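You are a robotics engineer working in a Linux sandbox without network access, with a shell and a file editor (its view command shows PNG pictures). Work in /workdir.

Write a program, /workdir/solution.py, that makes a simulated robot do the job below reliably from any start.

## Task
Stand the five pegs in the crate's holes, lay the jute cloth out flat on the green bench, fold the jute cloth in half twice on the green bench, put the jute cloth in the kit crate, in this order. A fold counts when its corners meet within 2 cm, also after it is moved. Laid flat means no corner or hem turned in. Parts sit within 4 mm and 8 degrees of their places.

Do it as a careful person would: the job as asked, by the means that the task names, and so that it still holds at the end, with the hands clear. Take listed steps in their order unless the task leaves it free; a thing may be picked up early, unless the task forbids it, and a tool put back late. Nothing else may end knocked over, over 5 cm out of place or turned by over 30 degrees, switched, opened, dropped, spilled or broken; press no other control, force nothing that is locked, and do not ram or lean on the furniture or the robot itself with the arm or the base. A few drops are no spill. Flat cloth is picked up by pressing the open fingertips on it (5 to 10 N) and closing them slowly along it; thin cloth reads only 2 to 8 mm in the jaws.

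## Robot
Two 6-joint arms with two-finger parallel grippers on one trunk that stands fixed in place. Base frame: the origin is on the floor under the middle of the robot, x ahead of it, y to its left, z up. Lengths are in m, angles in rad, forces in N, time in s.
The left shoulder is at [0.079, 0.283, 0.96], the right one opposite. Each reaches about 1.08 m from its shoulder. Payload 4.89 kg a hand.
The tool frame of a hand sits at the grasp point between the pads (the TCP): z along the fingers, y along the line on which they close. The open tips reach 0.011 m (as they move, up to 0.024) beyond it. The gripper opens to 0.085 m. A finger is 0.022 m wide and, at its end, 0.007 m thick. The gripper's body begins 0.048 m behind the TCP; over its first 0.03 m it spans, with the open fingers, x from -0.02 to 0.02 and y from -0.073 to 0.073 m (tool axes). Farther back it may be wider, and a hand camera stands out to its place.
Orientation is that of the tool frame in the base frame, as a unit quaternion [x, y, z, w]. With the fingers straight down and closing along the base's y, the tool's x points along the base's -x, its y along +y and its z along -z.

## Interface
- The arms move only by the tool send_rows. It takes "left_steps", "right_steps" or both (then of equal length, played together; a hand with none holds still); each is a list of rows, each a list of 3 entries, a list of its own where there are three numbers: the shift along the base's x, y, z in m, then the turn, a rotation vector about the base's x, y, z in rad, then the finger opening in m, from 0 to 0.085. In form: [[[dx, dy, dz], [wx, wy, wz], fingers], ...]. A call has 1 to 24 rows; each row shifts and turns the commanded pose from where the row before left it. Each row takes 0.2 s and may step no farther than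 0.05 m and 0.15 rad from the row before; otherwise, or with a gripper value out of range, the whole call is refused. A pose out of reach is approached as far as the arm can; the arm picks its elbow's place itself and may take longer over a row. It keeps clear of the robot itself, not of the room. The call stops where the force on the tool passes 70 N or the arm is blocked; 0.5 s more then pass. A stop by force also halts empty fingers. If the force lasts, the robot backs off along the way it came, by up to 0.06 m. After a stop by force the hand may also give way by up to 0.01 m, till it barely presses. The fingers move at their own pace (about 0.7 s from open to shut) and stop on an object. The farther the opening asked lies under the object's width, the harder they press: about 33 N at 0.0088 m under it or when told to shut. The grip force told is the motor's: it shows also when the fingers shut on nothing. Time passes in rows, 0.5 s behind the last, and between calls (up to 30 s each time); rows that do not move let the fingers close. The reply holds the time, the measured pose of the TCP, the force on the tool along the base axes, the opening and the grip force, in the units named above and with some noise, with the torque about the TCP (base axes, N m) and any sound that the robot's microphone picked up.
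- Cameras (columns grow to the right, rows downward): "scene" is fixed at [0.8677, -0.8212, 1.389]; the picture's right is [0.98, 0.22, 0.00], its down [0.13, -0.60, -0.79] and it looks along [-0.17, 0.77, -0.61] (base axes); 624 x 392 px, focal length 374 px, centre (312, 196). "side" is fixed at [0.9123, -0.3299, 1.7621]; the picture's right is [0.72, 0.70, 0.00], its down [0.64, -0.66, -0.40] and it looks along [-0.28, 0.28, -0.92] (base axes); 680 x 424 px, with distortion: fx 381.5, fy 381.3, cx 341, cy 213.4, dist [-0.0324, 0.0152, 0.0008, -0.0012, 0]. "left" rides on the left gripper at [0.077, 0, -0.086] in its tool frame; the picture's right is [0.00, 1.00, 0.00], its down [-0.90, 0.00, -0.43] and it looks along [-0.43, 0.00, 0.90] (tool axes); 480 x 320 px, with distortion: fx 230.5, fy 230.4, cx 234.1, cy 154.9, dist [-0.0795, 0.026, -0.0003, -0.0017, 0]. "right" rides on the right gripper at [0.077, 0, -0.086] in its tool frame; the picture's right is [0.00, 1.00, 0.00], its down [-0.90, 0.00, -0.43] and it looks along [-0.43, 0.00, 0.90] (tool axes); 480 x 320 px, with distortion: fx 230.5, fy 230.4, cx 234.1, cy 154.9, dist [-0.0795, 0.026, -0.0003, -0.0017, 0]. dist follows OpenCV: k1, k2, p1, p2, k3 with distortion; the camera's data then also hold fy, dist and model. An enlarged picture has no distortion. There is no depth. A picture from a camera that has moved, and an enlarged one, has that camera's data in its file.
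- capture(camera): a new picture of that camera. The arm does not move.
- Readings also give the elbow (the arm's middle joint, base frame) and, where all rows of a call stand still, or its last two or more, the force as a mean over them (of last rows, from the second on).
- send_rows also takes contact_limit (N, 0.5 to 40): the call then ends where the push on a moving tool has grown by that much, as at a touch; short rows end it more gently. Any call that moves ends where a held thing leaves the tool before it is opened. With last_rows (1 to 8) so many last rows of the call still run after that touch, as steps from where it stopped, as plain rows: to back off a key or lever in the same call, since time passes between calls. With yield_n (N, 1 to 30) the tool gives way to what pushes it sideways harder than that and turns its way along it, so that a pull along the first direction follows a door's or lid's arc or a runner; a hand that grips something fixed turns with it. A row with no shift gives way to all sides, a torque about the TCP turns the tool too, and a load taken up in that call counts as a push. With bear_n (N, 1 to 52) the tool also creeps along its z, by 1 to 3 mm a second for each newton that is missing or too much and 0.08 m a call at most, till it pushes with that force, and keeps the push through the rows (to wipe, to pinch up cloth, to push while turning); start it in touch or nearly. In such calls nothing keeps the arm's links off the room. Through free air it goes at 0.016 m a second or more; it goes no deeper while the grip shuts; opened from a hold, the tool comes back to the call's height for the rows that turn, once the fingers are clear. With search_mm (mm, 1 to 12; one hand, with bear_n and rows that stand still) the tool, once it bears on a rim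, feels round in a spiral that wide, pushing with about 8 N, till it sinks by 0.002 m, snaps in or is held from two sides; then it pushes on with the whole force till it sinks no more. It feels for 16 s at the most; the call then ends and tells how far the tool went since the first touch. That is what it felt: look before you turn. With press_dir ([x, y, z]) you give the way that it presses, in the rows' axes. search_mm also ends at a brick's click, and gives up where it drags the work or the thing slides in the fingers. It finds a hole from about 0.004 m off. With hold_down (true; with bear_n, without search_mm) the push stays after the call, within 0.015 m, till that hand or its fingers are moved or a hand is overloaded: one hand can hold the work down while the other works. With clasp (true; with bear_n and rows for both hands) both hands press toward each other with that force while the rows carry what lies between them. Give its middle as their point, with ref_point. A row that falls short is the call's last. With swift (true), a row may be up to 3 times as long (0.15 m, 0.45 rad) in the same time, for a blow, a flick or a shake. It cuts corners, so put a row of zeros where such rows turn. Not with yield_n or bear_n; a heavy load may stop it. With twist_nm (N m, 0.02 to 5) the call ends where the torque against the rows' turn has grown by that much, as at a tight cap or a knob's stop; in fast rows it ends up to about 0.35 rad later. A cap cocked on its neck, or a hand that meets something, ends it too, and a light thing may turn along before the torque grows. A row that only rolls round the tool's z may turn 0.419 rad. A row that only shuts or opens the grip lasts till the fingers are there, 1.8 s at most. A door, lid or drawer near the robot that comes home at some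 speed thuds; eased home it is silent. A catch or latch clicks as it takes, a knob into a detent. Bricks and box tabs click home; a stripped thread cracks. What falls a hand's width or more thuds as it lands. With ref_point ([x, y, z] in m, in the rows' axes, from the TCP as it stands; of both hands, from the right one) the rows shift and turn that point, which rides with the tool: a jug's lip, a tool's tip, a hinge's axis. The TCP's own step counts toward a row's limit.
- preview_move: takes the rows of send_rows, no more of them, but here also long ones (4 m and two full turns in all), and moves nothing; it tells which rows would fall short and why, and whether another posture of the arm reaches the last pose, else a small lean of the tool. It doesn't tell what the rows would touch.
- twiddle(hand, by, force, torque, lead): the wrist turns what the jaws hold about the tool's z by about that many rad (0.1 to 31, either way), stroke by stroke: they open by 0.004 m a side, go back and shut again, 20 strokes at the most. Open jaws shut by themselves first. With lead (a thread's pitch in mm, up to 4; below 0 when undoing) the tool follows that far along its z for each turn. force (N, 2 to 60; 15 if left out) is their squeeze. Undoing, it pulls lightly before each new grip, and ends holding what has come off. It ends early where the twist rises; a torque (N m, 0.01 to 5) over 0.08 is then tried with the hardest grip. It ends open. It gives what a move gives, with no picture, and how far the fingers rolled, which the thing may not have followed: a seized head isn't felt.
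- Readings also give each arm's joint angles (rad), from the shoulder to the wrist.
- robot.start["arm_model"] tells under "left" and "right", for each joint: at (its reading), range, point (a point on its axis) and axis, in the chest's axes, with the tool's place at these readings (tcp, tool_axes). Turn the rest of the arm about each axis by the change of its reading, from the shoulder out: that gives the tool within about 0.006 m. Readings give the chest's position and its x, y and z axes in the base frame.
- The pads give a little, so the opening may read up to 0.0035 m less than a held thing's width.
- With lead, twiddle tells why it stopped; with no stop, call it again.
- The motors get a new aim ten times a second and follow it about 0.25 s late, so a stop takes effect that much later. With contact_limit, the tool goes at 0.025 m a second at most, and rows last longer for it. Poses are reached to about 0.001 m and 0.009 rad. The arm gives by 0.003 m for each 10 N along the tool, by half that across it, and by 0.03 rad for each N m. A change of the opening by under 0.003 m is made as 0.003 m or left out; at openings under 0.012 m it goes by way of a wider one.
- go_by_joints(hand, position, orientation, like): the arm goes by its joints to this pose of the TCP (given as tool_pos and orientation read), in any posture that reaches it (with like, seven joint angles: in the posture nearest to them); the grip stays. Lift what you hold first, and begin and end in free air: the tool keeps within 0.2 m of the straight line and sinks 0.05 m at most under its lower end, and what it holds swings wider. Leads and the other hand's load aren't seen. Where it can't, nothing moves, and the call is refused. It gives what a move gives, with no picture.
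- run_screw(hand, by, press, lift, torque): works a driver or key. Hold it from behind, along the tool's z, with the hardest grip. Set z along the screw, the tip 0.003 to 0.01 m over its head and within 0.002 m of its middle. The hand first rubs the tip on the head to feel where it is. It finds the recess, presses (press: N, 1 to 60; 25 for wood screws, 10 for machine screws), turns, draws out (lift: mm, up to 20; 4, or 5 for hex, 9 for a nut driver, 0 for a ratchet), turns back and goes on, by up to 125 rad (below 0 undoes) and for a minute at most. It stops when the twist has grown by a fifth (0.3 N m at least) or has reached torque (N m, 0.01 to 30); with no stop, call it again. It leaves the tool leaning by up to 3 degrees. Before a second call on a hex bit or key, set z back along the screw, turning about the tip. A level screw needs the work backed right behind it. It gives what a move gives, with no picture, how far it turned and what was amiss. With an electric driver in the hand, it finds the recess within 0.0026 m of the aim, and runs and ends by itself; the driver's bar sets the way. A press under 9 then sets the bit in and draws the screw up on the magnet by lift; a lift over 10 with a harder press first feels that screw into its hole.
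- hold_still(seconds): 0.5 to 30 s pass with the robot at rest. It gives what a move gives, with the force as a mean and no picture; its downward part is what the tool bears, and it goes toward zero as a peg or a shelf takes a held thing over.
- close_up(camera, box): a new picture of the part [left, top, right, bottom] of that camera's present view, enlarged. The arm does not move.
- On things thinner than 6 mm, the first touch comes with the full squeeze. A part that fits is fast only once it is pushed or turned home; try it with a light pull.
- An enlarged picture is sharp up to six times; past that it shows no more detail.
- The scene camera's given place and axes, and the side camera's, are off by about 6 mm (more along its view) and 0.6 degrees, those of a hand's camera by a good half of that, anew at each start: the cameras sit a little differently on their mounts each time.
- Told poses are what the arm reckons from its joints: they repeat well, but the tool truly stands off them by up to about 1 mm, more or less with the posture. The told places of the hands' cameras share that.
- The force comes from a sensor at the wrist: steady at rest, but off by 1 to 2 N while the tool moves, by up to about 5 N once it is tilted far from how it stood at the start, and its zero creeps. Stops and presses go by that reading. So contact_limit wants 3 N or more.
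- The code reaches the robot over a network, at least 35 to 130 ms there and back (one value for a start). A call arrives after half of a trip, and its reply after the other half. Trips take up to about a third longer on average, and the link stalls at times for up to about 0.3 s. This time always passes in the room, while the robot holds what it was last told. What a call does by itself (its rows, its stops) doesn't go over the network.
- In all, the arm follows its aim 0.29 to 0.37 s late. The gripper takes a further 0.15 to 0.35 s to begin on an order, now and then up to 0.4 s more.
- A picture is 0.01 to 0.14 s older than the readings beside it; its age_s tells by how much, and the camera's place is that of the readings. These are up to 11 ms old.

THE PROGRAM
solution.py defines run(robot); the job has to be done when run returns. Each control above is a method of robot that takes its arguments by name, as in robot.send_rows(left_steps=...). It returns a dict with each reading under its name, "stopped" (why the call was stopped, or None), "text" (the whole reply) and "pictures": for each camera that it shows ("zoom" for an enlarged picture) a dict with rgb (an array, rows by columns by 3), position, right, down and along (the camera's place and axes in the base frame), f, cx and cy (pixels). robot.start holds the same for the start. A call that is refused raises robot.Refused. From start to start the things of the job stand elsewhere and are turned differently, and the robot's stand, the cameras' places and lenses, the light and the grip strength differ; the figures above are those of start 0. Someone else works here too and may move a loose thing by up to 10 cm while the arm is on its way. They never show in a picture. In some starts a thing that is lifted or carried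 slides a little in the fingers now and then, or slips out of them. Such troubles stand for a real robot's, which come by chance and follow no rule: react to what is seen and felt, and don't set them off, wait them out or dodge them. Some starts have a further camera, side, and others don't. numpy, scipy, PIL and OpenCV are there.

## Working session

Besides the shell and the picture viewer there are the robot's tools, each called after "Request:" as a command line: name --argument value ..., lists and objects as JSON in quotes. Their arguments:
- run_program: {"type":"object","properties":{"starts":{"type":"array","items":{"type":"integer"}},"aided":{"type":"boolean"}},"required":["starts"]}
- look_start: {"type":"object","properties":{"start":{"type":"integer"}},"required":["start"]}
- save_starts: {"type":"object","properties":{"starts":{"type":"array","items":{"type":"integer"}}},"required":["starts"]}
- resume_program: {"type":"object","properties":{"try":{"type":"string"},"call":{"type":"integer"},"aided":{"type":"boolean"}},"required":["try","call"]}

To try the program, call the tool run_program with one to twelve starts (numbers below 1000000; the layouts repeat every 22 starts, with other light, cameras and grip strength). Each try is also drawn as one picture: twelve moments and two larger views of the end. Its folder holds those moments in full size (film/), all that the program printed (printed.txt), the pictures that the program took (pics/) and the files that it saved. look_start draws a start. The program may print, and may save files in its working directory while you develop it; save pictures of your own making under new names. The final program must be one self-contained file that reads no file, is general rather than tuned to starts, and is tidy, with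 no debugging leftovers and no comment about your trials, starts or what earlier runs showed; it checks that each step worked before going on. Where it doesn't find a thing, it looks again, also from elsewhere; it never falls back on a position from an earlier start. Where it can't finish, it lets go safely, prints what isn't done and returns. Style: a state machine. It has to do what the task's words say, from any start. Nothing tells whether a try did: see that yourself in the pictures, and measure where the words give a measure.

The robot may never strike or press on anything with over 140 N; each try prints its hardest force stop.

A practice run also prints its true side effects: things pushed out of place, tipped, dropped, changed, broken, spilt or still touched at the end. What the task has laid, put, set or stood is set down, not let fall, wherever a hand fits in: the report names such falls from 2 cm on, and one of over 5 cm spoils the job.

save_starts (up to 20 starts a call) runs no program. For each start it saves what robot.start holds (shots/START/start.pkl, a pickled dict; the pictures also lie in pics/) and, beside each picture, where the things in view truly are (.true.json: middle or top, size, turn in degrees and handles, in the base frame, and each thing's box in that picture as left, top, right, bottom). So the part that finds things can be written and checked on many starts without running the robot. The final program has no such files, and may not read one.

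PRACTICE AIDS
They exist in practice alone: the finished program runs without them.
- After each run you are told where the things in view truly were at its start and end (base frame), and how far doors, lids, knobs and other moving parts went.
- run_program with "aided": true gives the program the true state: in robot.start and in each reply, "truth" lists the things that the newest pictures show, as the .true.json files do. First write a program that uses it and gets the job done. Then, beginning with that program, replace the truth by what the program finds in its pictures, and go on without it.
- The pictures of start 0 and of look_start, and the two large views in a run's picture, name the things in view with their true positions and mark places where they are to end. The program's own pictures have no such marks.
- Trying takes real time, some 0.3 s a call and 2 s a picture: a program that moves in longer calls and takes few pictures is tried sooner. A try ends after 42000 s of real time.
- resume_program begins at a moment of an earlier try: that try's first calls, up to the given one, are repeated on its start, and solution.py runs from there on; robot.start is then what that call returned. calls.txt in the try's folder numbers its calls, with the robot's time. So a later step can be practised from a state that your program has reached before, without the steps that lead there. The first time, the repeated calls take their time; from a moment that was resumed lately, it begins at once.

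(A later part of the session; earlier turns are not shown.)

View /workdir/pics/sheet_scene_0.png

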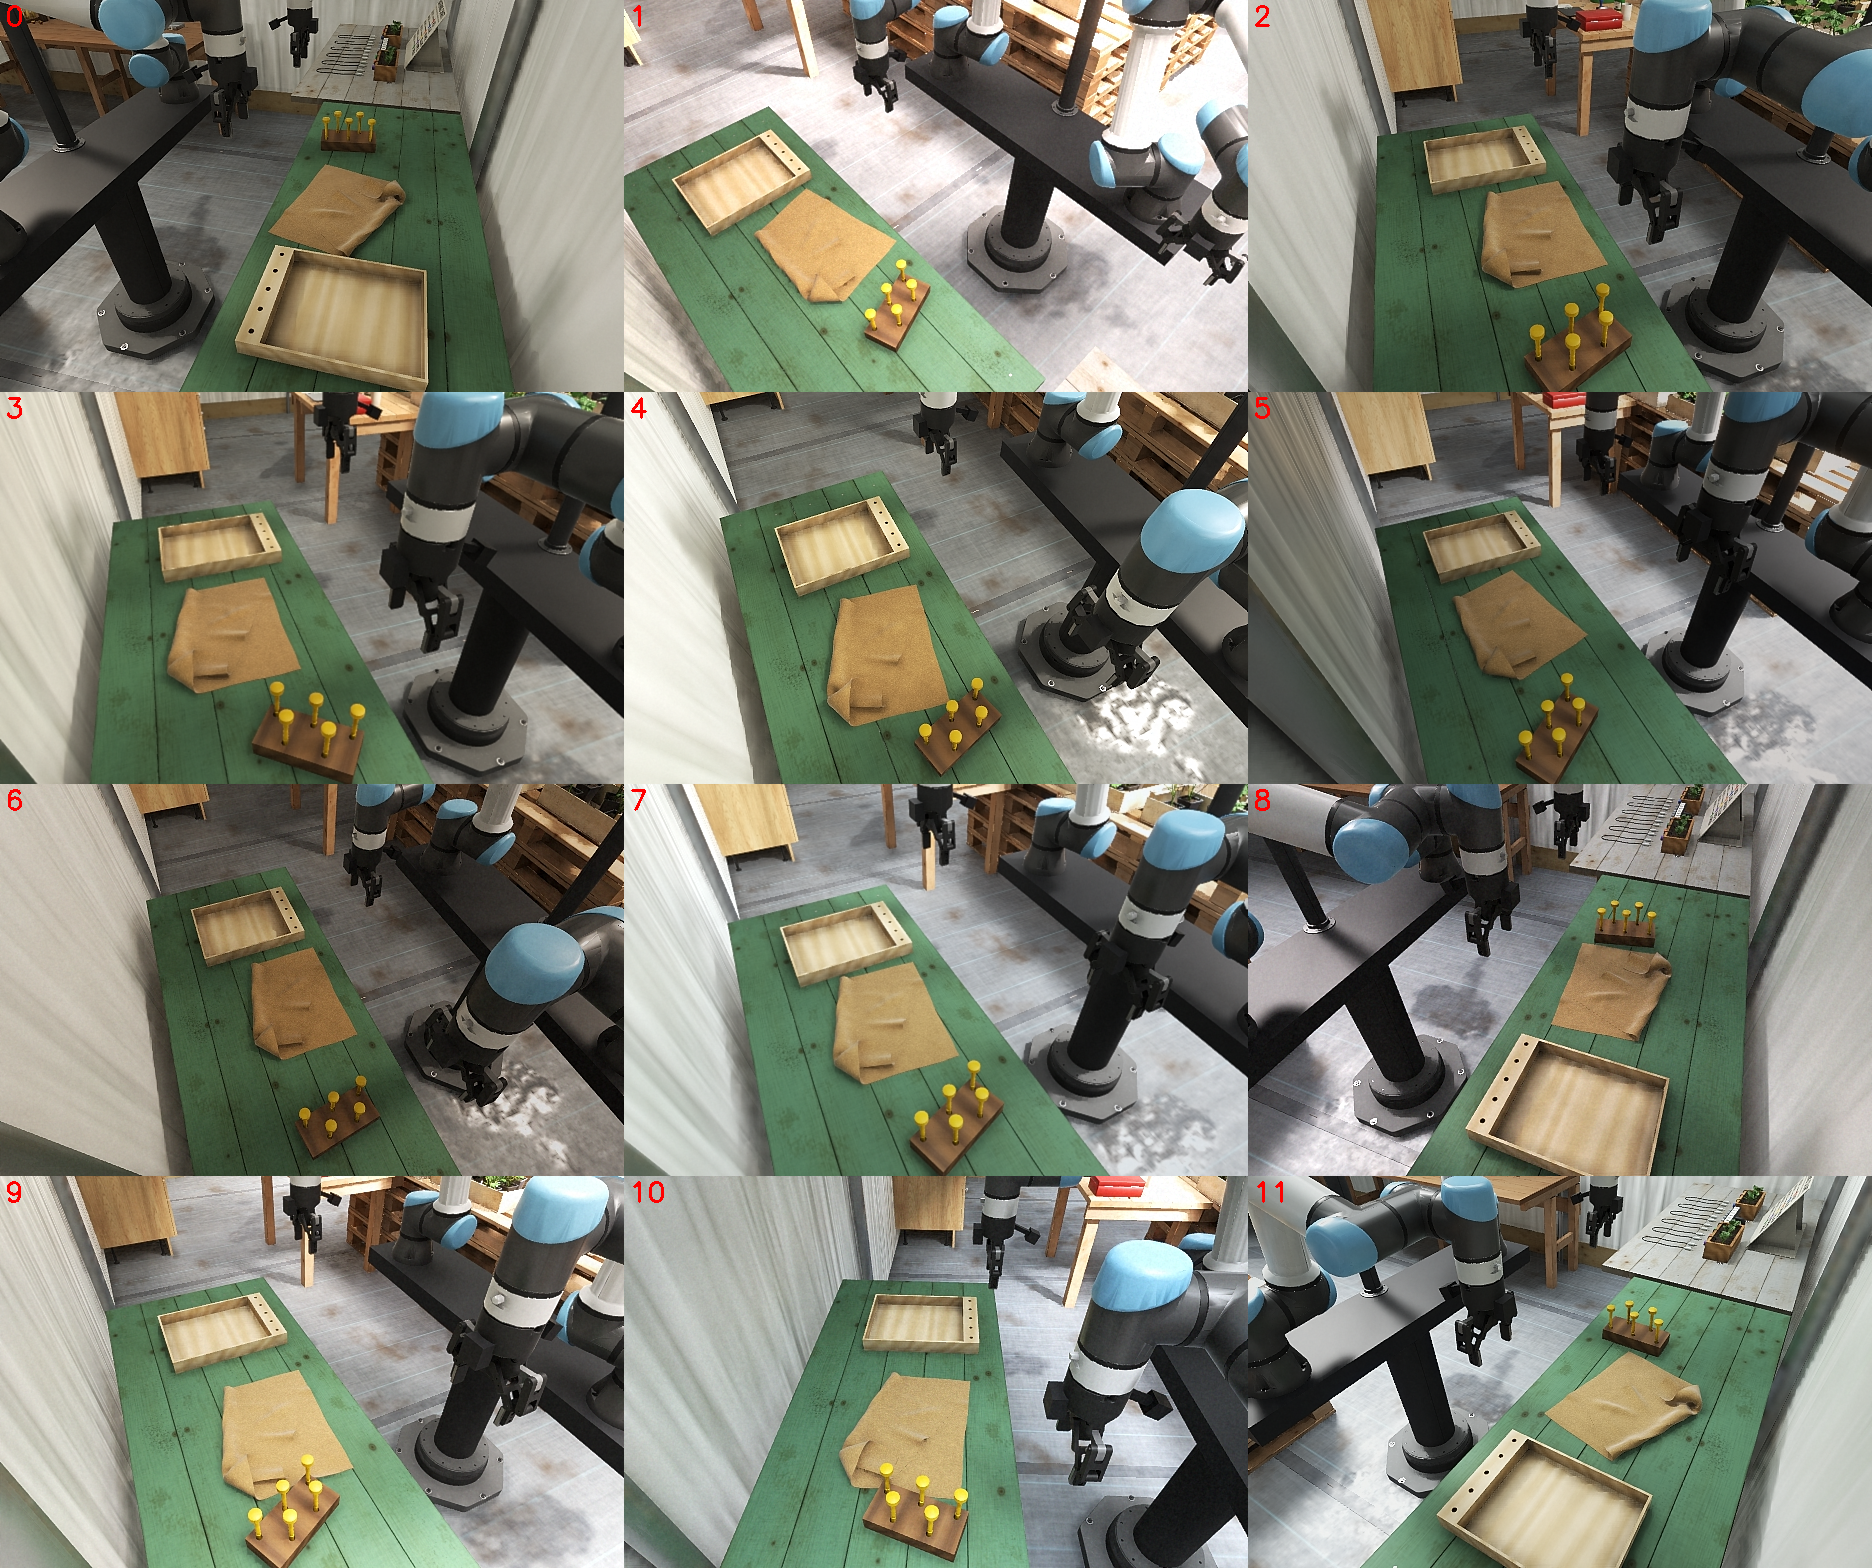

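View /workdir/pics/sheet_scene_12.png

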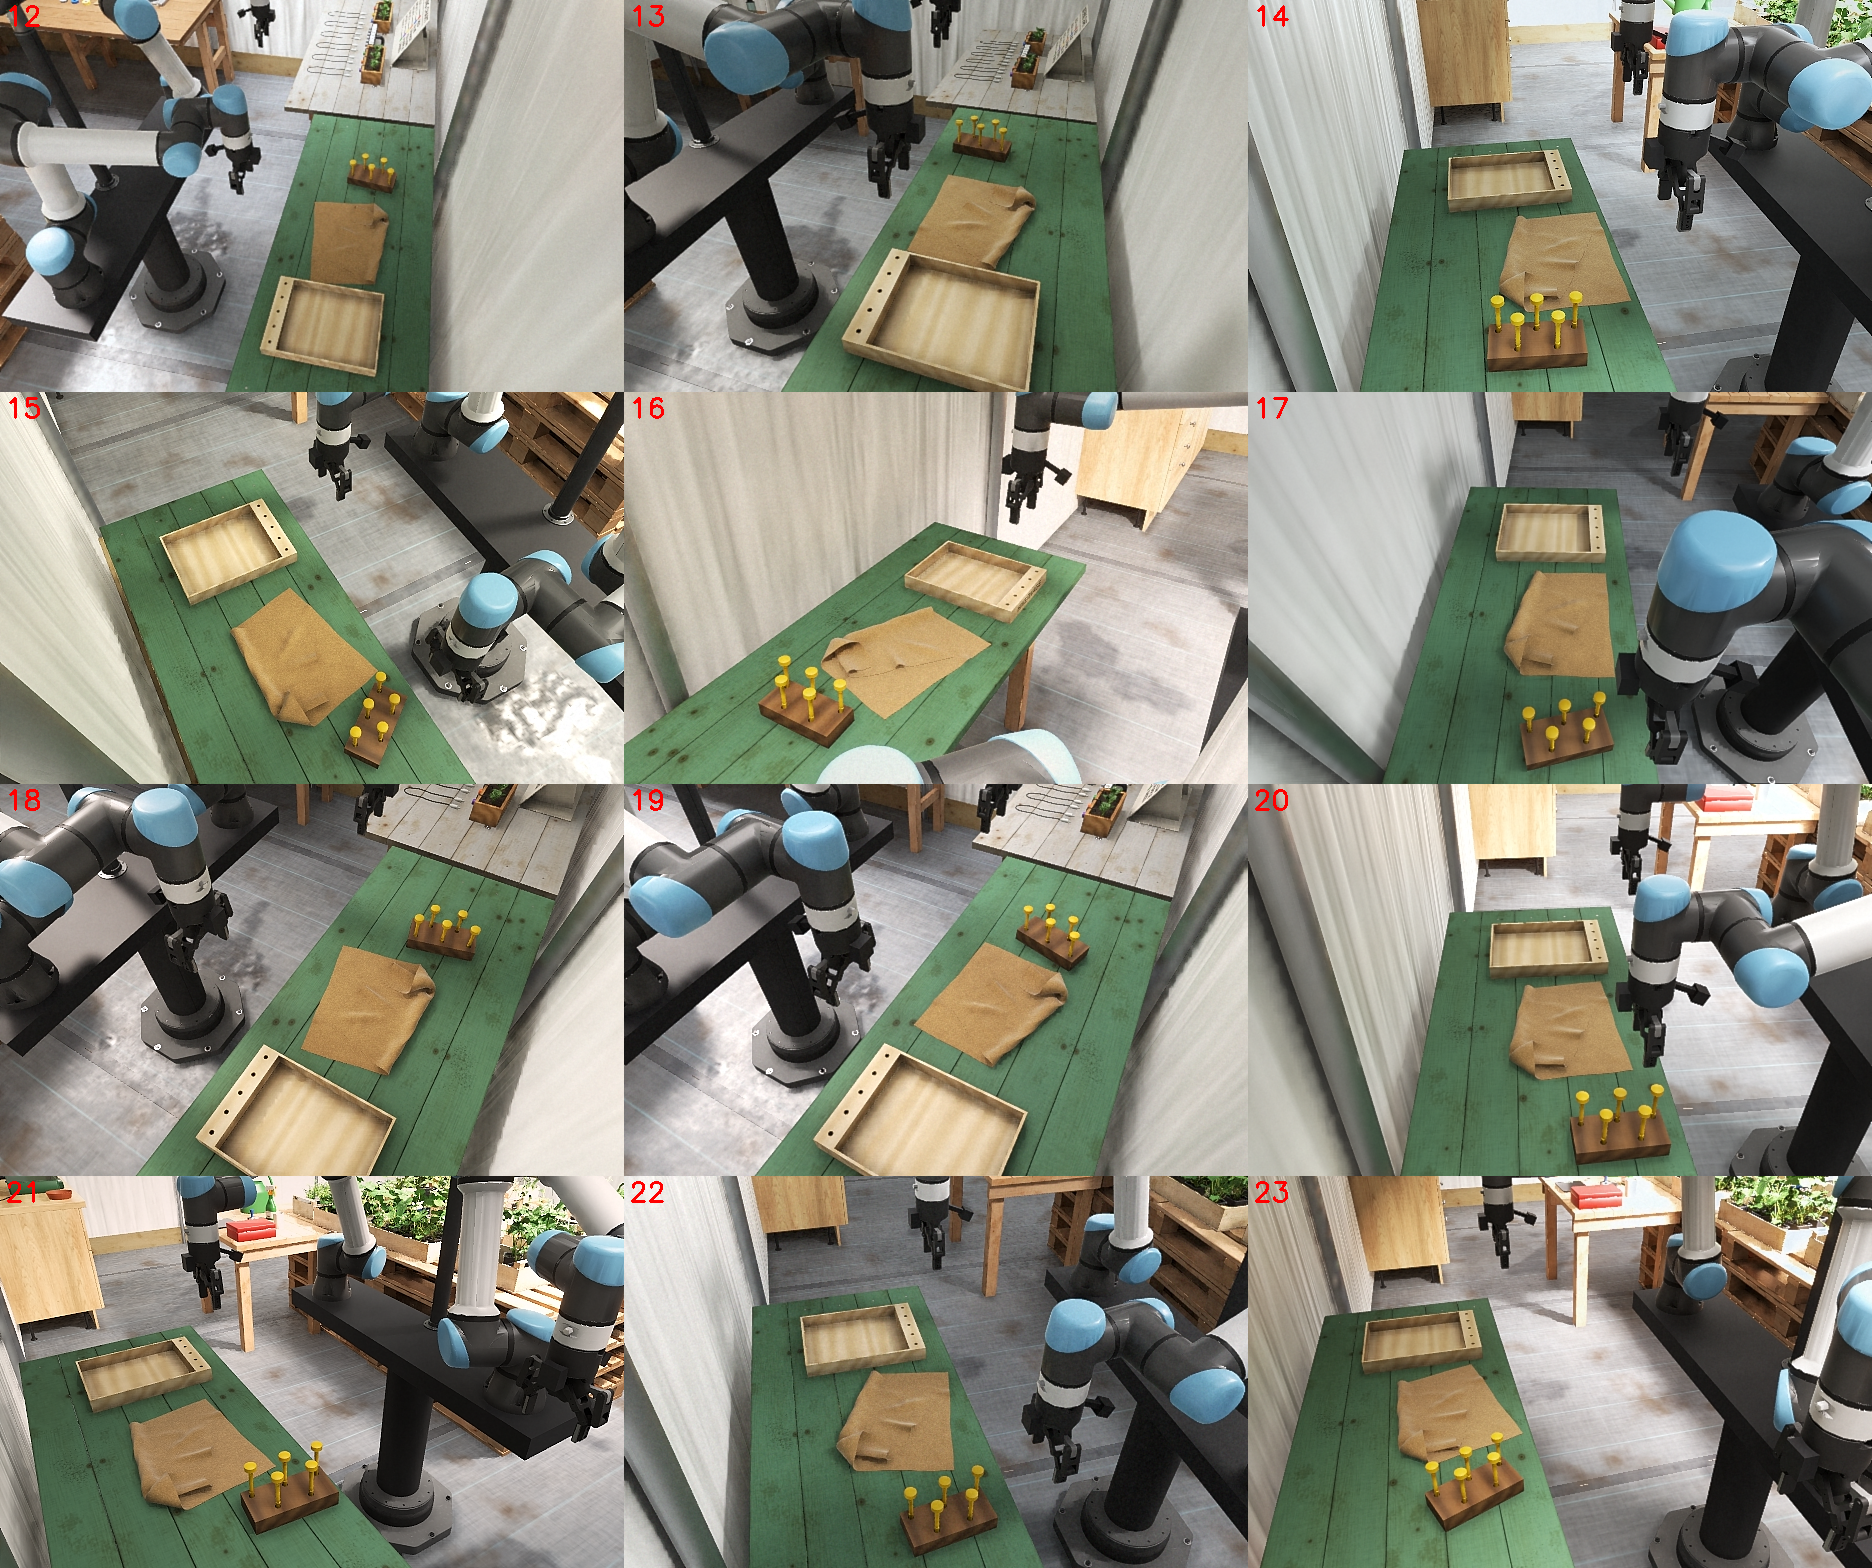

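```bash
cd /workdir; cat > dev/base.py <<'E'
import numpy as np, cv2, pickle
from scipy.spatial.transform import Rotation as Rot

DOWN = Rot.from_quat([0, 1, 0, 0])
def tool(yaw=0.0, pitch=0.0, roll=0.0):
    """fingers down, turned by yaw about vertical; pitch>0 leans fingers toward tool +x (back to the robot at yaw 0)"""
    return Rot.from_euler('z', yaw) * DOWN * Rot.from_euler('y', pitch) * Rot.from_euler('x', roll)

class Bot:
    def __init__(s, robot):
        s.r = robot; s.last = robot.start
        s.p = {h: np.array(s.last[h+'_tool_pos']) for h in ('left','right')}
        s.R = {h: Rot.from_quat(s.last[h+'_orientation']) for h in ('left','right')}
        s.g = {h: min(0.085, s.last[h+'_finger_gap']) for h in ('left','right')}
    def sync(s):
        for h in ('left','right'):
            s.p[h]=np.array(s.last[h+'_tool_pos']); s.R[h]=Rot.from_quat(s.last[h+'_orientation'])
    def move(s, step=0.045, **kw):
        tg={h:kw.pop(h) for h in ('left','right') if h in kw}
        n=1; d={}
        for h,(p,R,g) in tg.items():
            dp=np.zeros(3) if p is None else np.array(p)-s.p[h]
            dr=np.zeros(3) if R is None else (R*s.R[h].inv()).as_rotvec()
            n=max(n,int(np.ceil(np.linalg.norm(dp)/step)),int(np.ceil(np.linalg.norm(dr)/0.14)))
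            d[h]=(dp,dr,s.g[h] if g is None else g)
        n=max(n,kw.pop('n',1))
        k=0
        while k<n:
            m=min(24,n-k)
            a={h+'_steps':[[(dp/n).tolist(),(dr/n).tolist(),float(g)]]*m for h,(dp,dr,g) in d.items()}
            s.last=s.r.send_rows(**a,**kw); k+=m
            for h,(dp,dr,g) in d.items():
                s.p[h]=s.p[h]+dp*m/n; s.R[h]=Rot.from_rotvec(dr*m/n)*s.R[h]; s.g[h]=g
            if s.last['stopped']:
                s.sync(); break
        return s.last
E
cat > dev/e1.py <<'E'
def run(robot):
    b=Bot(robot)
    print([m for m in dir(robot) if not m.startswith('_')])
    r=b.move(right=([0.78,-0.03,1.05],tool(0,0.44),None), left=([0.70,0.42,1.0],tool(0,0),None))
    print(r['text']); print(list(r.keys()), list(r['pictures']))
    r=robot.capture(camera='right'); print(r['text'])
    r=robot.close_up(camera='right',box=[120,40,360,200]); print(r['text']); print({k:(v if k!='rgb' else v.shape) for k,v in r['pictures']['zoom'].items()})
    r=robot.close_up(camera='right',box=[0,0,480,320]); print({k:(v if k!='rgb' else v.shape) for k,v in r['pictures']['zoom'].items()})
    r=b.move(right=([0.74,-0.03,0.88],tool(0,0.2),None))
    r=robot.close_up(camera='right',box=[0,0,480,320])
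    r=b.move(right=([0.76,-0.12,0.86],tool(1.2,-0.2),None))
    r=robot.close_up(camera='right',box=[0,0,480,320])
    r=b.move(right=([0.66,-0.37,0.92],tool(0,0),None))
    r=robot.close_up(camera='right',box=[120,40,360,200])
    r=b.move(left=([0.72,0.30,0.93],tool(0,0.3),None))
    r=robot.close_up(camera='left',box=[120,40,360,200])
    r=b.move(left=([0.76,0.13,0.86],tool(-1.2,-0.2),None))
    r=robot.close_up(camera='left',box=[0,0,480,320])
    r=robot.close_up(camera='scene',box=[250,150,430,270])
    r=robot.close_up(camera='side',box=[280,180,460,330])
    print(r['text'])
E
cat dev/base.py dev/e1.py > solution.py
```

```text
(no output)
```

Request:
run_program --starts '[0]' --aided true

```text
start 0: the program ran to its end; ended at 14 s after 16 calls; force stops 0; side effects: none; picture: runs/003_start0/film.png
truly, at the start (base frame, m): ground peg middle [0.67, 0.26, 0.798], turned -82.0 degrees; ground peg middle [0.699, 0.313, 0.798], turned -82.0 degrees; ground peg middle [0.741, 0.27, 0.798], turned -82.0 degrees; ground peg middle [0.77, 0.323, 0.798], turned -82.0 degrees; ground peg middle [0.812, 0.28, 0.798], turned -82.0 degrees; jute cloth middle [0.791, -0.028, 0.743], its own corners [[0.688, 0.161, 0.741], [0.61, -0.175, 0.742], [0.663, -0.083, 0.742], [0.806, 0.04, 0.743]], 56% lying open; green bench top [0.86, -0.01, 0.74], turned -90.0 degrees; kit crate top [0.839, -0.37, 0.745], turned -90.0 degrees; peg block middle [0.739, 0.297, 0.757], turned -82.0 degrees; kit crate middle [0.82, -0.37, 0.76], turned -90.0 degrees
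truly, at the end (base frame, m): ground peg middle [0.67, 0.26, 0.798], turned -82.0 degrees; ground peg middle [0.699, 0.313, 0.798], turned -82.0 degrees; ground peg middle [0.741, 0.27, 0.798], turned -82.0 degrees; ground peg middle [0.77, 0.323, 0.798], turned -82.0 degrees; ground peg middle [0.812, 0.28, 0.798], turned -82.0 degrees; jute cloth middle [0.791, -0.028, 0.743], its own corners [[0.688, 0.161, 0.741], [0.61, -0.175, 0.742], [0.663, -0.083, 0.742], [0.806, 0.04, 0.743]], 56% lying open; green bench top [0.86, -0.01, 0.74], turned -90.0 degrees; kit crate top [0.839, -0.37, 0.745], turned -90.0 degrees; peg block middle [0.739, 0.297, 0.757], turned -82.0 degrees; kit crate middle [0.82, -0.37, 0.76], turned -90.0 degrees
['Refused', 'start']
clock: 2.2
left_tool_pos: [0.6769, 0.4089, 1.0002]
left_orientation: [0.001, 1.0, 0.0, 0.0]
left_ft_force: [-0.1, -0.2, 0.1]
left_torque: [0.02, -0.02, -0.01]
left_finger_gap: 0.0851
left_gripper_force: 0.1
left_joint angles: [-0.201, 0.311, 0.0, 1.58, 1.89, 1.571, -0.202]
left_elbow: [0.1881, 0.4391, 1.3651]
right_tool_pos: [0.7361, -0.0493, 1.0432]
right_orientation: [0.0, 0.984, 0.002, -0.177]
right_ft_force: [1.0, -0.3, -0.7]
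right_torque: [0.02, 0.16, -0.02]
right_finger_gap: 0.0851
right_gripper_force: 0.0
right_joint angles: [0.293, 1.093, 0.0, 0.091, 0.843, 1.466, 0.274]
right_elbow: [0.419, -0.3041, 1.1549]
right hand out of reach, approached as far as the arm can: row 5 (row 5: joint 3 at its end (1 is at the shoulder); short by 0.005 m and 0.0 rad)
left joints allow a turn about the tool's z of: [2.793, -3.142]
right joints allow a turn about the tool's z of: [2.793, -3.316]
chest position: [0.0, -0.0001, 0.96]
chest axes: [[1.0, 0.0, 0.0], [0.0, 1.0, 0.0], [0.0, 0.0, 1.0]]
['stopped', 'text', 'clock', 'left_tool_pos', 'left_orientation', 'left_ft_force', 'left_torque', 'left_finger_gap', 'left_gripper_force', 'left_joint angles', 'left_elbow', 'right_tool_pos', 'right_orientation', 'right_ft_force', 'right_torque', 'right_finger_gap', 'right_gripper_force', 'right_joint angles', 'right_elbow', 'right hand out of reach, approached as far as the arm can', "left joints allow a turn about the tool's z of", "right joints allow a turn about the tool's z of", 'chest position', 'chest axes', 'truth', 'pictures'] []
taken
1.93 times; it has an f, cx and cy of its own
{'position': array([ 0.6934, -0.0499,  1.151 ]), 'right': array([0.0018, 1.    , 0.0031]), 'down': array([ 0.9962, -0.0022,  0.088 ]), 'along': array([ 0.088 ,  0.0029, -0.9962]), 'f': 444.1, 'cx': 226.7, 'cy': 230.5, 'age_s': 0.096, 'rgb': (320, 480, 3)}
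{'position': array([ 0.6933, -0.0499,  1.1512]), 'right': array([0.0019, 1.    , 0.0031]), 'down': array([ 0.9961, -0.0022,  0.0882]), 'along': array([ 0.0882,  0.003 , -0.9961]), 'f': 216.2, 'cx': 232.5, 'cy': 154.7, 'age_s': 0.086, 'rgb': (320, 480, 3)}
2.81 times; it has an f, cx and cy of its own
```

```bash
cd /workdir; ls runs/003_start0 runs/003_start0/pics; cat runs/003_start0/calls.txt; cat > dev/mont.py <<'E'
import sys,cv2,numpy as np,os
out=sys.argv[1]; cols=int(sys.argv[2]); fs=sys.argv[3:]
ims=[cv2.imread(f) for f in fs]
H=max(i.shape[0] for i in ims); W=max(i.shape[1] for i in ims)
res=[]
for f,i in zip(fs,ims):
    c=np.zeros((H,W,3),np.uint8); c[:i.shape[0],:i.shape[1]]=i
    cv2.putText(c,os.path.basename(f)[:-4],(3,14),0,0.5,(0,0,255),1); res.append(c)
while len(res)%cols: res.append(np.zeros_like(res[0]))
cv2.imwrite(out,np.vstack([np.hstack(res[i:i+cols]) for i in range(0,len(res),cols)]))
E
python3 dev/mont.py pics/m.png 3 runs/003_start0/pics/*zoom*.png
```

```text
runs/003_start0:
calls.txt
film
film.png
pics
printed.txt
solution.py

runs/003_start0/pics:
000_left.json
000_left.png
000_right.json
000_right.png
000_scene.json
000_scene.png
000_side.json
000_side.png
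002_right.json
002_right.png
003_zoom.json
003_zoom.png
004_zoom.json
004_zoom.png
006_zoom.json
006_zoom.png
009_zoom.json
009_zoom.png
011_zoom.json
011_zoom.png
013_zoom.json
013_zoom.png
016_zoom.json
016_zoom.png
017_zoom.json
017_zoom.png
018_zoom.json
018_zoom.png
1 2.2 s send_rows
2 2.3 s capture
3 2.3 s close_up
4 2.4 s close_up
5 4.2 s send_rows
6 4.2 s close_up
7 6.8 s send_rows
8 6.8 s close_up
9 9.3 s send_rows
10 9.4 s close_up
11 10.9 s send_rows
12 11.0 s close_up
13 13.7 s send_rows
14 13.8 s close_up
15 13.8 s close_up
16 13.9 s close_up
```

View /workdir/pics/m.png

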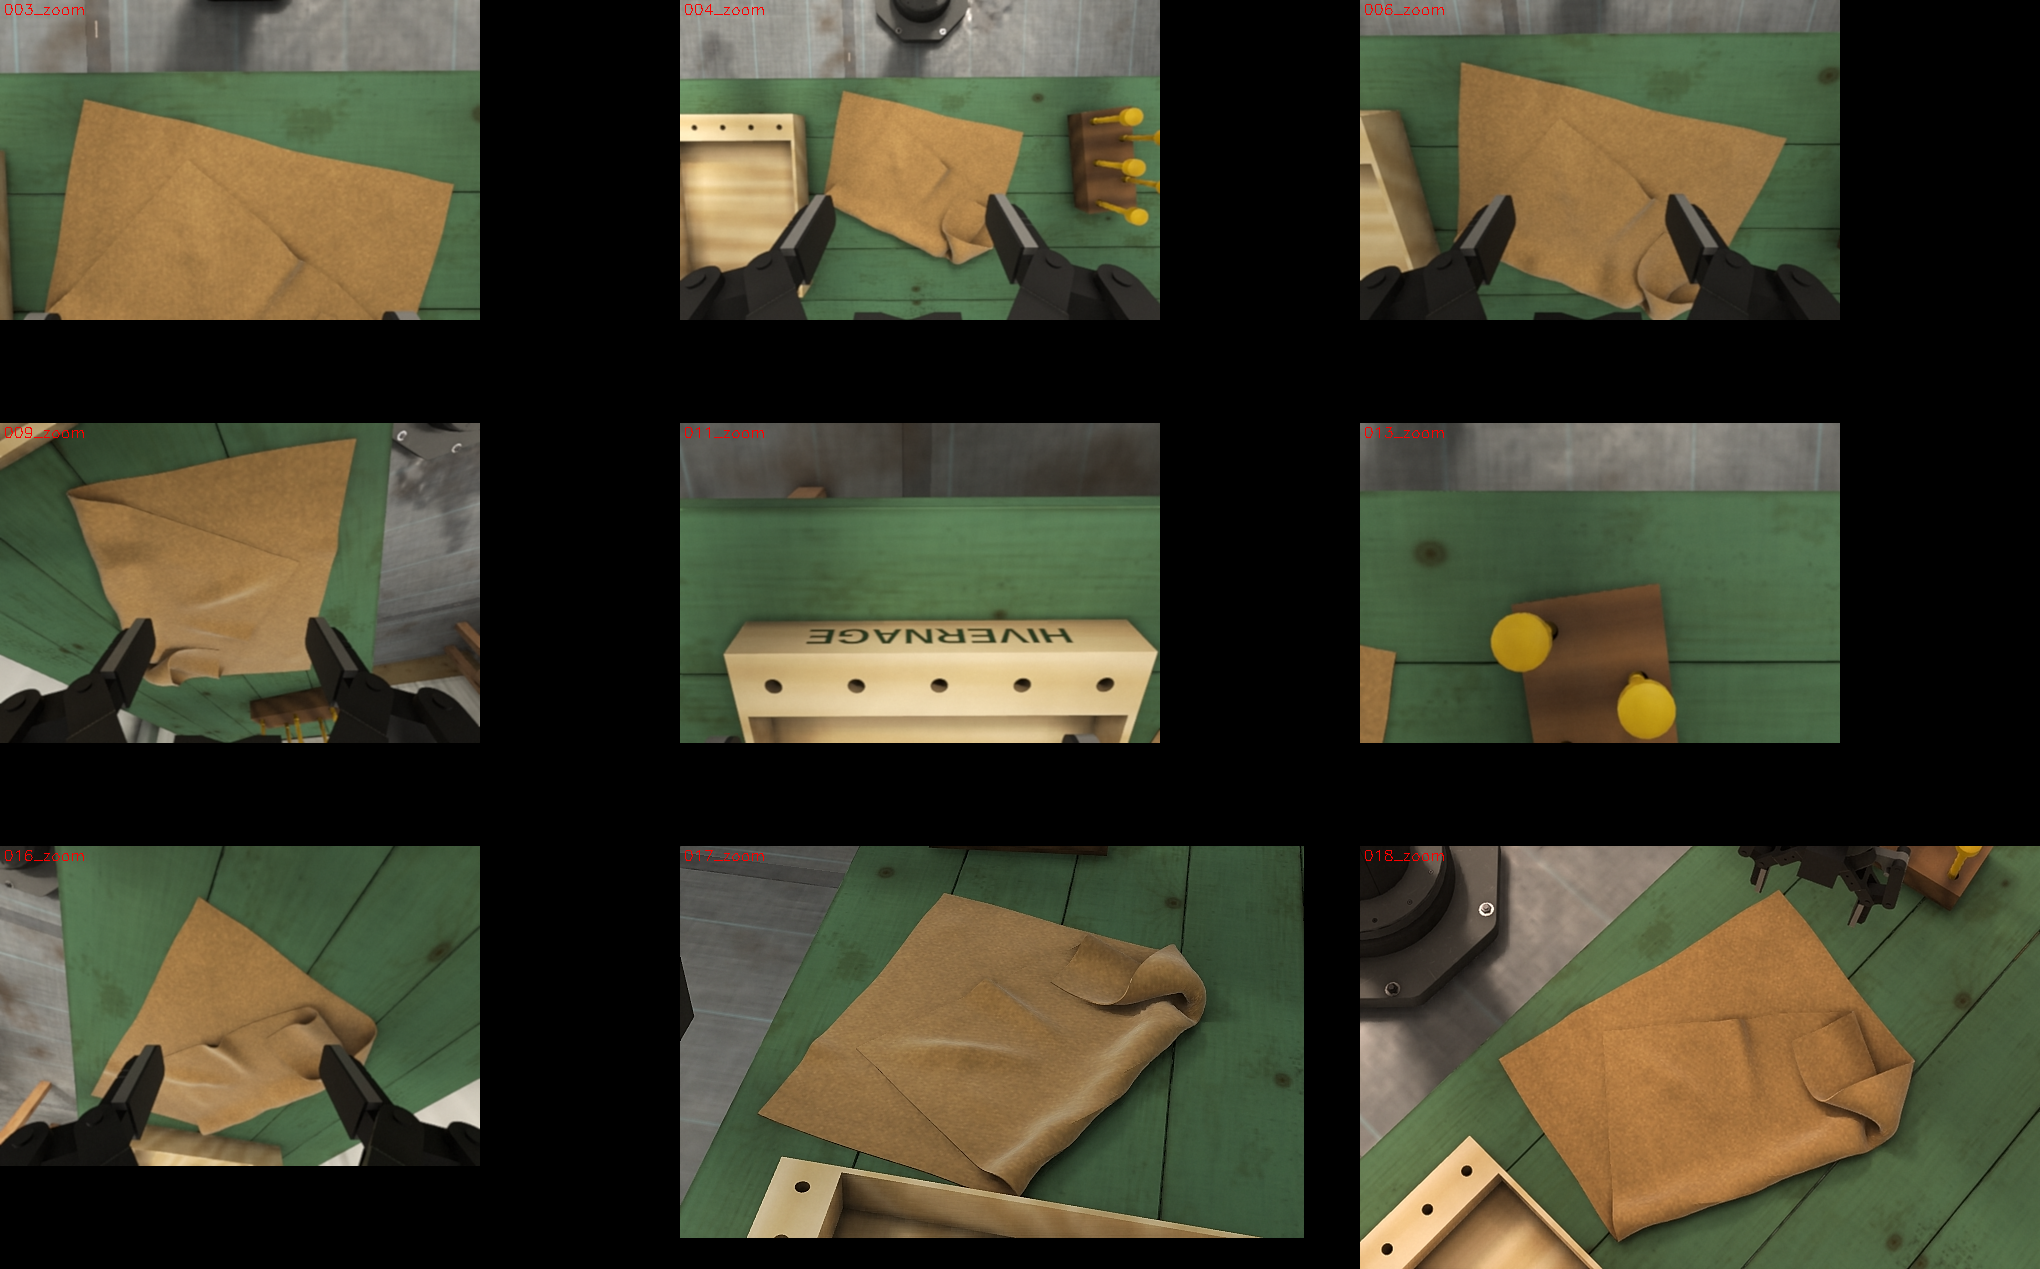

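```bash
cd /workdir; cat > dev/kin.py <<'E'
import numpy as np, pickle
from scipy.spatial.transform import Rotation as Rot
class Arm:
    def __init__(s, start, hand):
        m=start['arm_model'][hand]; idx=[0,1,3,4,5,6]
        s.at=np.array(m['at'])[idx]; s.rng=np.array(m['range'])[idx]
        c=np.array(start['chest position'])
        s.pt=np.array(m['point'])[idx]+c; s.ax=np.array(m['axis'])[idx]; s.ax/=np.linalg.norm(s.ax,axis=1)[:,None]
        s.tcp=np.array(m['tcp'])+c; s.R=Rot.from_matrix(np.array(m['tool_axes']).T).as_matrix()
    def fk(s,q):
        R=np.eye(3); t=np.zeros(3); P=[];A=[]
        for i in range(6):
            P.append(R@s.pt[i]+t); A.append(R@s.ax[i])
            r=Rot.from_rotvec(s.ax[i]*(q[i]-s.at[i])).as_matrix()
            t=R@(s.pt[i]-r@s.pt[i])+t; R=R@r
        return R@s.tcp+t,R@s.R,np.array(P),np.array(A)
    def ik(s,p,R,q=None):
        q=s.at.copy() if q is None else q.copy(); R=R.as_matrix()
        for it in range(100):
            x,M,P,A=s.fk(q)
            e=np.r_[p-x,0.3*Rot.from_matrix(R@M.T).as_rotvec()]
            if np.linalg.norm(e)<1e-5: break
            J=np.vstack([np.cross(A,x-P).T,0.3*A.T])
            dq=J.T@np.linalg.solve(J@J.T+1e-4*np.eye(6),e)
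            dq*=min(1,0.25/np.abs(dq).max())
            q=np.clip(q+dq,s.rng[:,0],s.rng[:,1])
        return q,np.linalg.norm(e)
E
cat > dev/reach.py <<'E'
import sys; sys.path.insert(0,'dev')
from kin import *; from base import tool
d=pickle.load(open('shots/0/start.pkl','rb')); A=Arm(d,'right')
for z in (0.765,0.85,1.0,1.2):
  for pitch in (0.4,0,-0.3,-0.6,-0.8,-1.2,-1.57):
    row=[]
    for y in (-0.55,-0.37,-0.2,0,0.15,0.3):
        q=None; best=0
        for x in np.arange(0.5,1.25,0.01):
            q,e=A.ik(np.array([x,y,z]),tool(0,pitch),q)
            if e<1e-3 and q[2]>0.25: best=x
            elif best: break
        row.append(round(best,2))
    print(z,pitch,*row)
E
python3 dev/reach.py
```

```text
0.765 0.4 0.86 0.87 0.84 0.77 0.67 0.52
0.765 0 0.96 0.97 0.95 0.87 0.78 0.63
0.765 -0.3 1.03 1.04 1.02 0.94 0.84 0.7
0.765 -0.6 1.09 1.09 1.07 0.99 0.9 0.75
0.765 -0.8 1.11 1.11 1.09 1.01 0.91 0.76
0.765 -1.2 1.1 1.11 1.08 1.0 0.9 0.73
0.765 -1.57 1.05 1.06 1.03 0.94 0.81 0.56
0.85 0.4 0.85 0.86 0.83 0.76 0.66 0.51
0.85 0 0.96 0.96 0.94 0.86 0.76 0.61
0.85 -0.3 1.03 1.04 1.01 0.94 0.84 0.69
0.85 -0.6 1.09 1.09 1.07 0.99 0.9 0.75
0.85 -0.8 1.11 1.12 1.09 1.02 0.92 0.77
0.85 -1.2 1.12 1.13 1.1 1.02 0.92 0.76
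0.85 -1.57 1.08 1.09 1.06 0.97 0.85 0.63
1.0 0.4 0.81 0.81 0.79 0.71 0.6 0
1.0 0 0.92 0.92 0.9 0.82 0.71 0.54
1.0 -0.3 1.0 1.0 0.98 0.9 0.8 0.63
1.0 -0.6 1.07 1.07 1.05 0.97 0.87 0.71
1.0 -0.8 1.1 1.11 1.08 1.0 0.9 0.75
1.0 -1.2 1.13 1.14 1.11 1.03 0.93 0.77
1.0 -1.57 1.11 1.12 1.09 1.0 0.89 0.69
1.2 0.4 0.69 0.7 0.67 0.58 0 0
1.2 0 0.81 0.82 0.79 0.69 0.56 0
1.2 -0.3 0.9 0.91 0.88 0.79 0.67 0
1.2 -0.6 0.99 1.0 0.97 0.88 0.77 0.56
1.2 -0.8 1.04 1.05 1.02 0.93 0.82 0.63
1.2 -1.2 1.09 1.1 1.07 0.99 0.88 0.71
1.2 -1.57 1.1 1.11 1.08 0.99 0.87 0.67
```

```bash
cd /workdir; cat >> dev/base.py <<'E'
    def rows(s, left=None, right=None, **kw):
        """absolute rows: lists of (p,R,g)"""
        tg={h:v for h,v in (('left',left),('right',right)) if v is not None}
        N=len(next(iter(tg.values())))
        for k in range(0,N,24):
            a={}
            for h,v in tg.items():
                out=[]
                for p,R,g in v[k:k+24]:
                    p=s.p[h] if p is None else np.array(p,float); R=s.R[h] if R is None else R; g=s.g[h] if g is None else g
                    out.append([(p-s.p[h]).tolist(),(R*s.R[h].inv()).as_rotvec().tolist(),float(g)])
                    s.p[h],s.R[h],s.g[h]=p,R,g
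                a[h+'_steps']=out
            s.last=s.r.send_rows(**a,**kw)
            if s.last['stopped']:
                s.sync(); break
        return s.last
    def show(s,tag,hands=('left','right')):
        r=s.last
        print(tag,'t=%.1f'%r['clock'],'stop=',r['stopped'],*[f"| {h[0]} {r[h+'_tool_pos']} F{r[h+'_ft_force']} gap {r[h+'_finger_gap']} gf {r[h+'_gripper_force']}" for h in hands])
        for l in r['text'].split('\n'):
            if not l.startswith(('clock','left_','right_','chest','left joints','right joints')): print('     >',l)
    def cloth(s,r=None):
        r=r or s.last
        for t in r.get('truth',[]):
            if t['name']=='jute cloth': return t
    def snap(s,cam='side',box=None,tag=''):
        r=s.r.close_up(camera=cam,box=box) if box else s.r.capture(camera=cam)
        c=s.cloth(r)
        if c: print('  cloth',tag,c['own_corners'],c['lies_open'],c['top_z'])
        return r
    def snapat(s,cam,p,size=0.5,tag=''):
        c=s.r.start['pictures'][cam] if cam in s.r.start.get('pictures',{}) else s.cams[cam]
        d=np.array(p)-c['position']; z=d@c['along']; u=c['cx']+c['f']*(d@c['right'])/z; v=c['cy']+c['f']*(d@c['down'])/z
        H,W=c['rgb'].shape[:2]; h=min(H,size*c['f']/z); w=h*W/H
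        l=np.clip(u-w/2,0,W-w); t=np.clip(v-h/2,0,H-h)
        return s.snap(cam,[int(l),int(t),int(l+w),int(t+h)],tag)
E
cat > dev/e2.py <<'E'
def run(robot):
    b=Bot(robot)
    c=b.cloth(); C=np.array(c['own_corners'])
    b.move(left=([0.66,0.1,0.8],tool(0),0.085))
    for g in (0.085,0.06,0.04,0.02,0.0):
        b.move(left=([0.66,0.1,0.775],None,g),n=5)
        b.move(left=([0.66,0.1,0.74],None,g),contact_limit=4,n=4); b.sync(); b.show('touch %.3f'%g,['left'])
    b.move(left=([0.66,0.1,0.8],None,0.04))
    L=C[0]+[0.028,-0.018,0]; R=C[1]+[0.028,0.018,0]
    b.move(left=([L[0],L[1],0.78],tool(-np.pi/2),0.04),right=([R[0],R[1],0.78],tool(np.pi/2),0.04)); b.show('over')
    for h,P in (('left',L),('right',R)):
        b.move(**{h:([P[0],P[1],0.745],None,None)},contact_limit=4,n=4); b.sync(); b.show('touch',[h])
        b.rows(**{h:[(None,None,0.04)]*3+[(None,None,g) for g in np.linspace(0.036,0,10)]+[(None,None,0)]*3},bear_n=7); b.sync(); b.show('pinch',[h])
        b.snap(h)
    b.move(left=(b.p['left']+[0,0,0.05],None,None),right=(b.p['right']+[0,0,0.05],None,None),step=0.02); b.show('lift')
    b.snap('left'); b.snap('right'); b.snapat('scene',[0.8,0,0.8],0.4)
    b.move(left=(b.p['left']+[0.05,0,0.2],None,None),right=(b.p['right']+[0.05,0,0.2],None,None),step=0.025); b.show('lift')
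    b.snapat('scene',[0.8,0,0.9],0.6)
    b.move(left=(b.p['left']+[-0.05,0,0.22],None,None),right=(b.p['right']+[-0.05,0,0.22],None,None),step=0.025); b.show('lift')
    b.snapat('scene',[0.8,0,1.0],0.7);b.snap('side')
    robot.hold_still(seconds=2)
    b.snapat('scene',[0.8,0,1.0],0.7)
E
cat dev/base.py dev/e2.py > solution.py
```

```text
(no output)
```

Request:
run_program --starts '[3]' --aided true

```text
start 3: the program ran to its end; ended at 64 s after 30 calls; force stops 0; side effects: jute cover is still touched; picture: runs/004_start3/film.png
truly, at the start (base frame, m): ground peg middle [0.691, 0.36, 0.798], turned -127.0 degrees; ground peg middle [0.749, 0.376, 0.798], turned -127.0 degrees; ground peg middle [0.749, 0.316, 0.798], turned -127.0 degrees; ground peg middle [0.806, 0.333, 0.798], turned -127.0 degrees; ground peg middle [0.806, 0.273, 0.798], turned -127.0 degrees; jute cloth middle [0.867, -0.004, 0.744], its own corners [[0.724, 0.157, 0.741], [0.723, -0.187, 0.742], [0.755, -0.087, 0.742], [0.865, 0.066, 0.743]], 56% lying open; green bench top [0.86, -0.01, 0.74], turned -90.0 degrees; kit crate top [0.839, -0.37, 0.745], turned -90.0 degrees; peg block middle [0.766, 0.336, 0.757], turned -127.0 degrees
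truly, at the end (base frame, m): ground peg middle [0.691, 0.36, 0.798], turned -127.0 degrees; ground peg middle [0.749, 0.376, 0.798], turned -127.0 degrees; ground peg middle [0.749, 0.316, 0.798], turned -127.0 degrees; ground peg middle [0.806, 0.333, 0.798], turned -127.0 degrees; ground peg middle [0.806, 0.273, 0.798], turned -127.0 degrees; jute cloth middle [0.754, -0.019, 1.025], its own corners [[0.745, 0.158, 1.198], [0.749, -0.188, 1.193], [0.76, -0.191, 0.822], [0.753, 0.153, 0.818]], 8% lying open; green bench top [0.86, -0.01, 0.74], turned -90.0 degrees; kit crate top [0.839, -0.37, 0.745], turned -90.0 degrees
 gf 0.1
touch t=26.5 stop= stopped in row 3 (left hand): the force on the tool changed by as much as was asked; the commanded pose now lies on the row's line, as far along as the tool got | l [0.753, 0.1394, 0.7641] F[0.3, 0.1, 1.8] gap 0.04 gf 0.5
     > stopped in row 3 (left hand): the force on the tool changed by as much as was asked; the commanded pose now lies on the row's line, as far along as the tool got
pinch t=32.8 stop= None | l [0.7528, 0.1395, 0.7653] F[0.4, 0.0, 7.7] gap 0.0023 gf 36.6
  cloth  [[0.74, 0.158, 0.74], [0.723, -0.187, 0.742], [0.755, -0.087, 0.742], [0.863, 0.066, 0.743]] 0.55 0.778
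touch t=34.6 stop= stopped in row 3 (right hand): the force on the tool changed by as much as was asked; the commanded pose now lies on the row's line, as far along as the tool got | r [0.7515, -0.1684, 0.7643] F[0.7, -0.6, 2.4] gap 0.0403 gf 0.5
     > stopped in row 3 (right hand): the force on the tool changed by as much as was asked; the commanded pose now lies on the row's line, as far along as the tool got
pinch t=54.7 stop= None | r [0.752, -0.1683, 0.7657] F[-0.7, 0.0, 7.2] gap 0.0029 gf 12.4
  cloth  [[0.74, 0.158, 0.741], [0.737, -0.187, 0.741], [0.749, -0.084, 0.748], [0.861, 0.066, 0.743]] 0.53 0.778
lift t=56.1 stop= None | l [0.7529, 0.1394, 0.8158] F[1.5, -0.7, 0.2] gap 0.0023 gf 36.9 | r [0.7512, -0.1682, 0.814] F[0.8, 0.0, -0.2] gap 0.0029 gf 12.7
  cloth  [[0.745, 0.157, 0.779], [0.747, -0.187, 0.774], [0.751, -0.083, 0.786], [0.85, 0.063, 0.744]] 0.51 0.806
  cloth  [[0.745, 0.157, 0.779], [0.747, -0.187, 0.774], [0.751, -0.083, 0.786], [0.85, 0.063, 0.744]] 0.51 0.806
  cloth  [[0.745, 0.157, 0.779], [0.747, -0.187, 0.774], [0.751, -0.083, 0.786], [0.85, 0.063, 0.744]] 0.51 0.806
lift t=58.8 stop= None | l [0.8037, 0.1396, 1.0148] F[0.9, -0.2, -0.2] gap 0.0023 gf 37.0 | r [0.8014, -0.1685, 1.0131] F[0.0, 0.5, 0.2] gap 0.0029 gf 12.6
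  cloth  [[0.796, 0.158, 0.978], [0.798, -0.187, 0.973], [0.84, -0.08, 0.741], [0.881, 0.063, 0.744]] 0.24 1.005
lift t=61.6 stop= None | l [0.7526, 0.1395, 1.2352] F[0.2, 0.1, 0.0] gap 0.0023 gf 36.7 | r [0.7517, -0.169, 1.2336] F[-0.3, 0.1, 0.4] gap 0.0029 gf 12.1
  cloth  [[0.745, 0.158, 1.198], [0.748, -0.188, 1.194], [0.744, -0.189, 0.822], [0.775, 0.152, 0.82]] 0.09 1.226
  cloth  [[0.745, 0.158, 1.198], [0.748, -0.188, 1.194], [0.754, -0.19, 0.822], [0.773, 0.153, 0.819]] 0.1 1.225
  cloth  [[0.745, 0.158, 1.198], [0.749, -0.188, 1.193], [0.76, -0.191, 0.822], [0.753, 0.153, 0.818]] 0.08 1.225
```

```bash
cd /workdir; grep -v '>' runs/004_start3/printed.txt | cut -c1-400 | head -8 | sed 's/stopped in.*got//'; cat runs/004_start3/calls.txt | tr '\n' ';'; python3 dev/mont.py pics/m.png 3 $(ls runs/004_start3/pics/*.png | grep -v 000_)
```

```text
touch 0.085 t=6.4 stop=  | l [0.6597, 0.0999, 0.7506] F[1.1, 0.2, 1.6] gap 0.0853 gf 0.3
touch 0.060 t=9.8 stop=  | l [0.6608, 0.1003, 0.7585] F[0.4, -0.2, 1.5] gap 0.0603 gf 0.0
touch 0.040 t=13.1 stop=  | l [0.6595, 0.0994, 0.7621] F[1.0, -0.3, -0.2] gap 0.0403 gf 0.0
touch 0.020 t=16.3 stop=  | l [0.6592, 0.1002, 0.7639] F[0.0, 0.1, 0.7] gap 0.0203 gf 0.0
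touch 0.000 t=20.1 stop=  | l [0.6608, 0.1004, 0.7639] F[0.0, 0.0, 1.0] gap 0.0 gf 30.1
over t=24.9 stop= None | l [0.7526, 0.1394, 0.7792] F[1.0, -0.3, 0.4] gap 0.04 gf 0.0 | r [0.7513, -0.1681, 0.7798] F[0.0, -0.7, 0.8] gap 0.0403 gf 0.1
touch t=26.5 stop=  | l [0.753, 0.1394, 0.7641] F[0.3, 0.1, 1.8] gap 0.04 gf 0.5
pinch t=32.8 stop= None | l [0.7528, 0.1395, 0.7653] F[0.4, 0.0, 7.7] gap 0.0023 gf 36.6
1 2.7 s send_rows;2 4.4 s send_rows;3 6.4 s send_rows;4 8.1 s send_rows;5 9.8 s send_rows;6 11.6 s send_rows;7 13.1 s send_rows;8 14.8 s send_rows;9 16.3 s send_rows;10 18.7 s send_rows;11 20.1 s send_rows;12 21.7 s send_rows;13 24.9 s send_rows;14 26.5 s send_rows;15 32.8 s send_rows;16 32.9 s capture;17 34.6 s send_rows;18 54.7 s send_rows;19 54.8 s capture;20 56.1 s send_rows;21 56.1 s capture;22 56.2 s capture;23 56.3 s close_up;24 58.8 s send_rows;25 58.9 s close_up;26 61.6 s send_rows;27 61.6 s close_up;28 61.7 s capture;29 64.2 s hold_still;30 64.3 s close_up;
```

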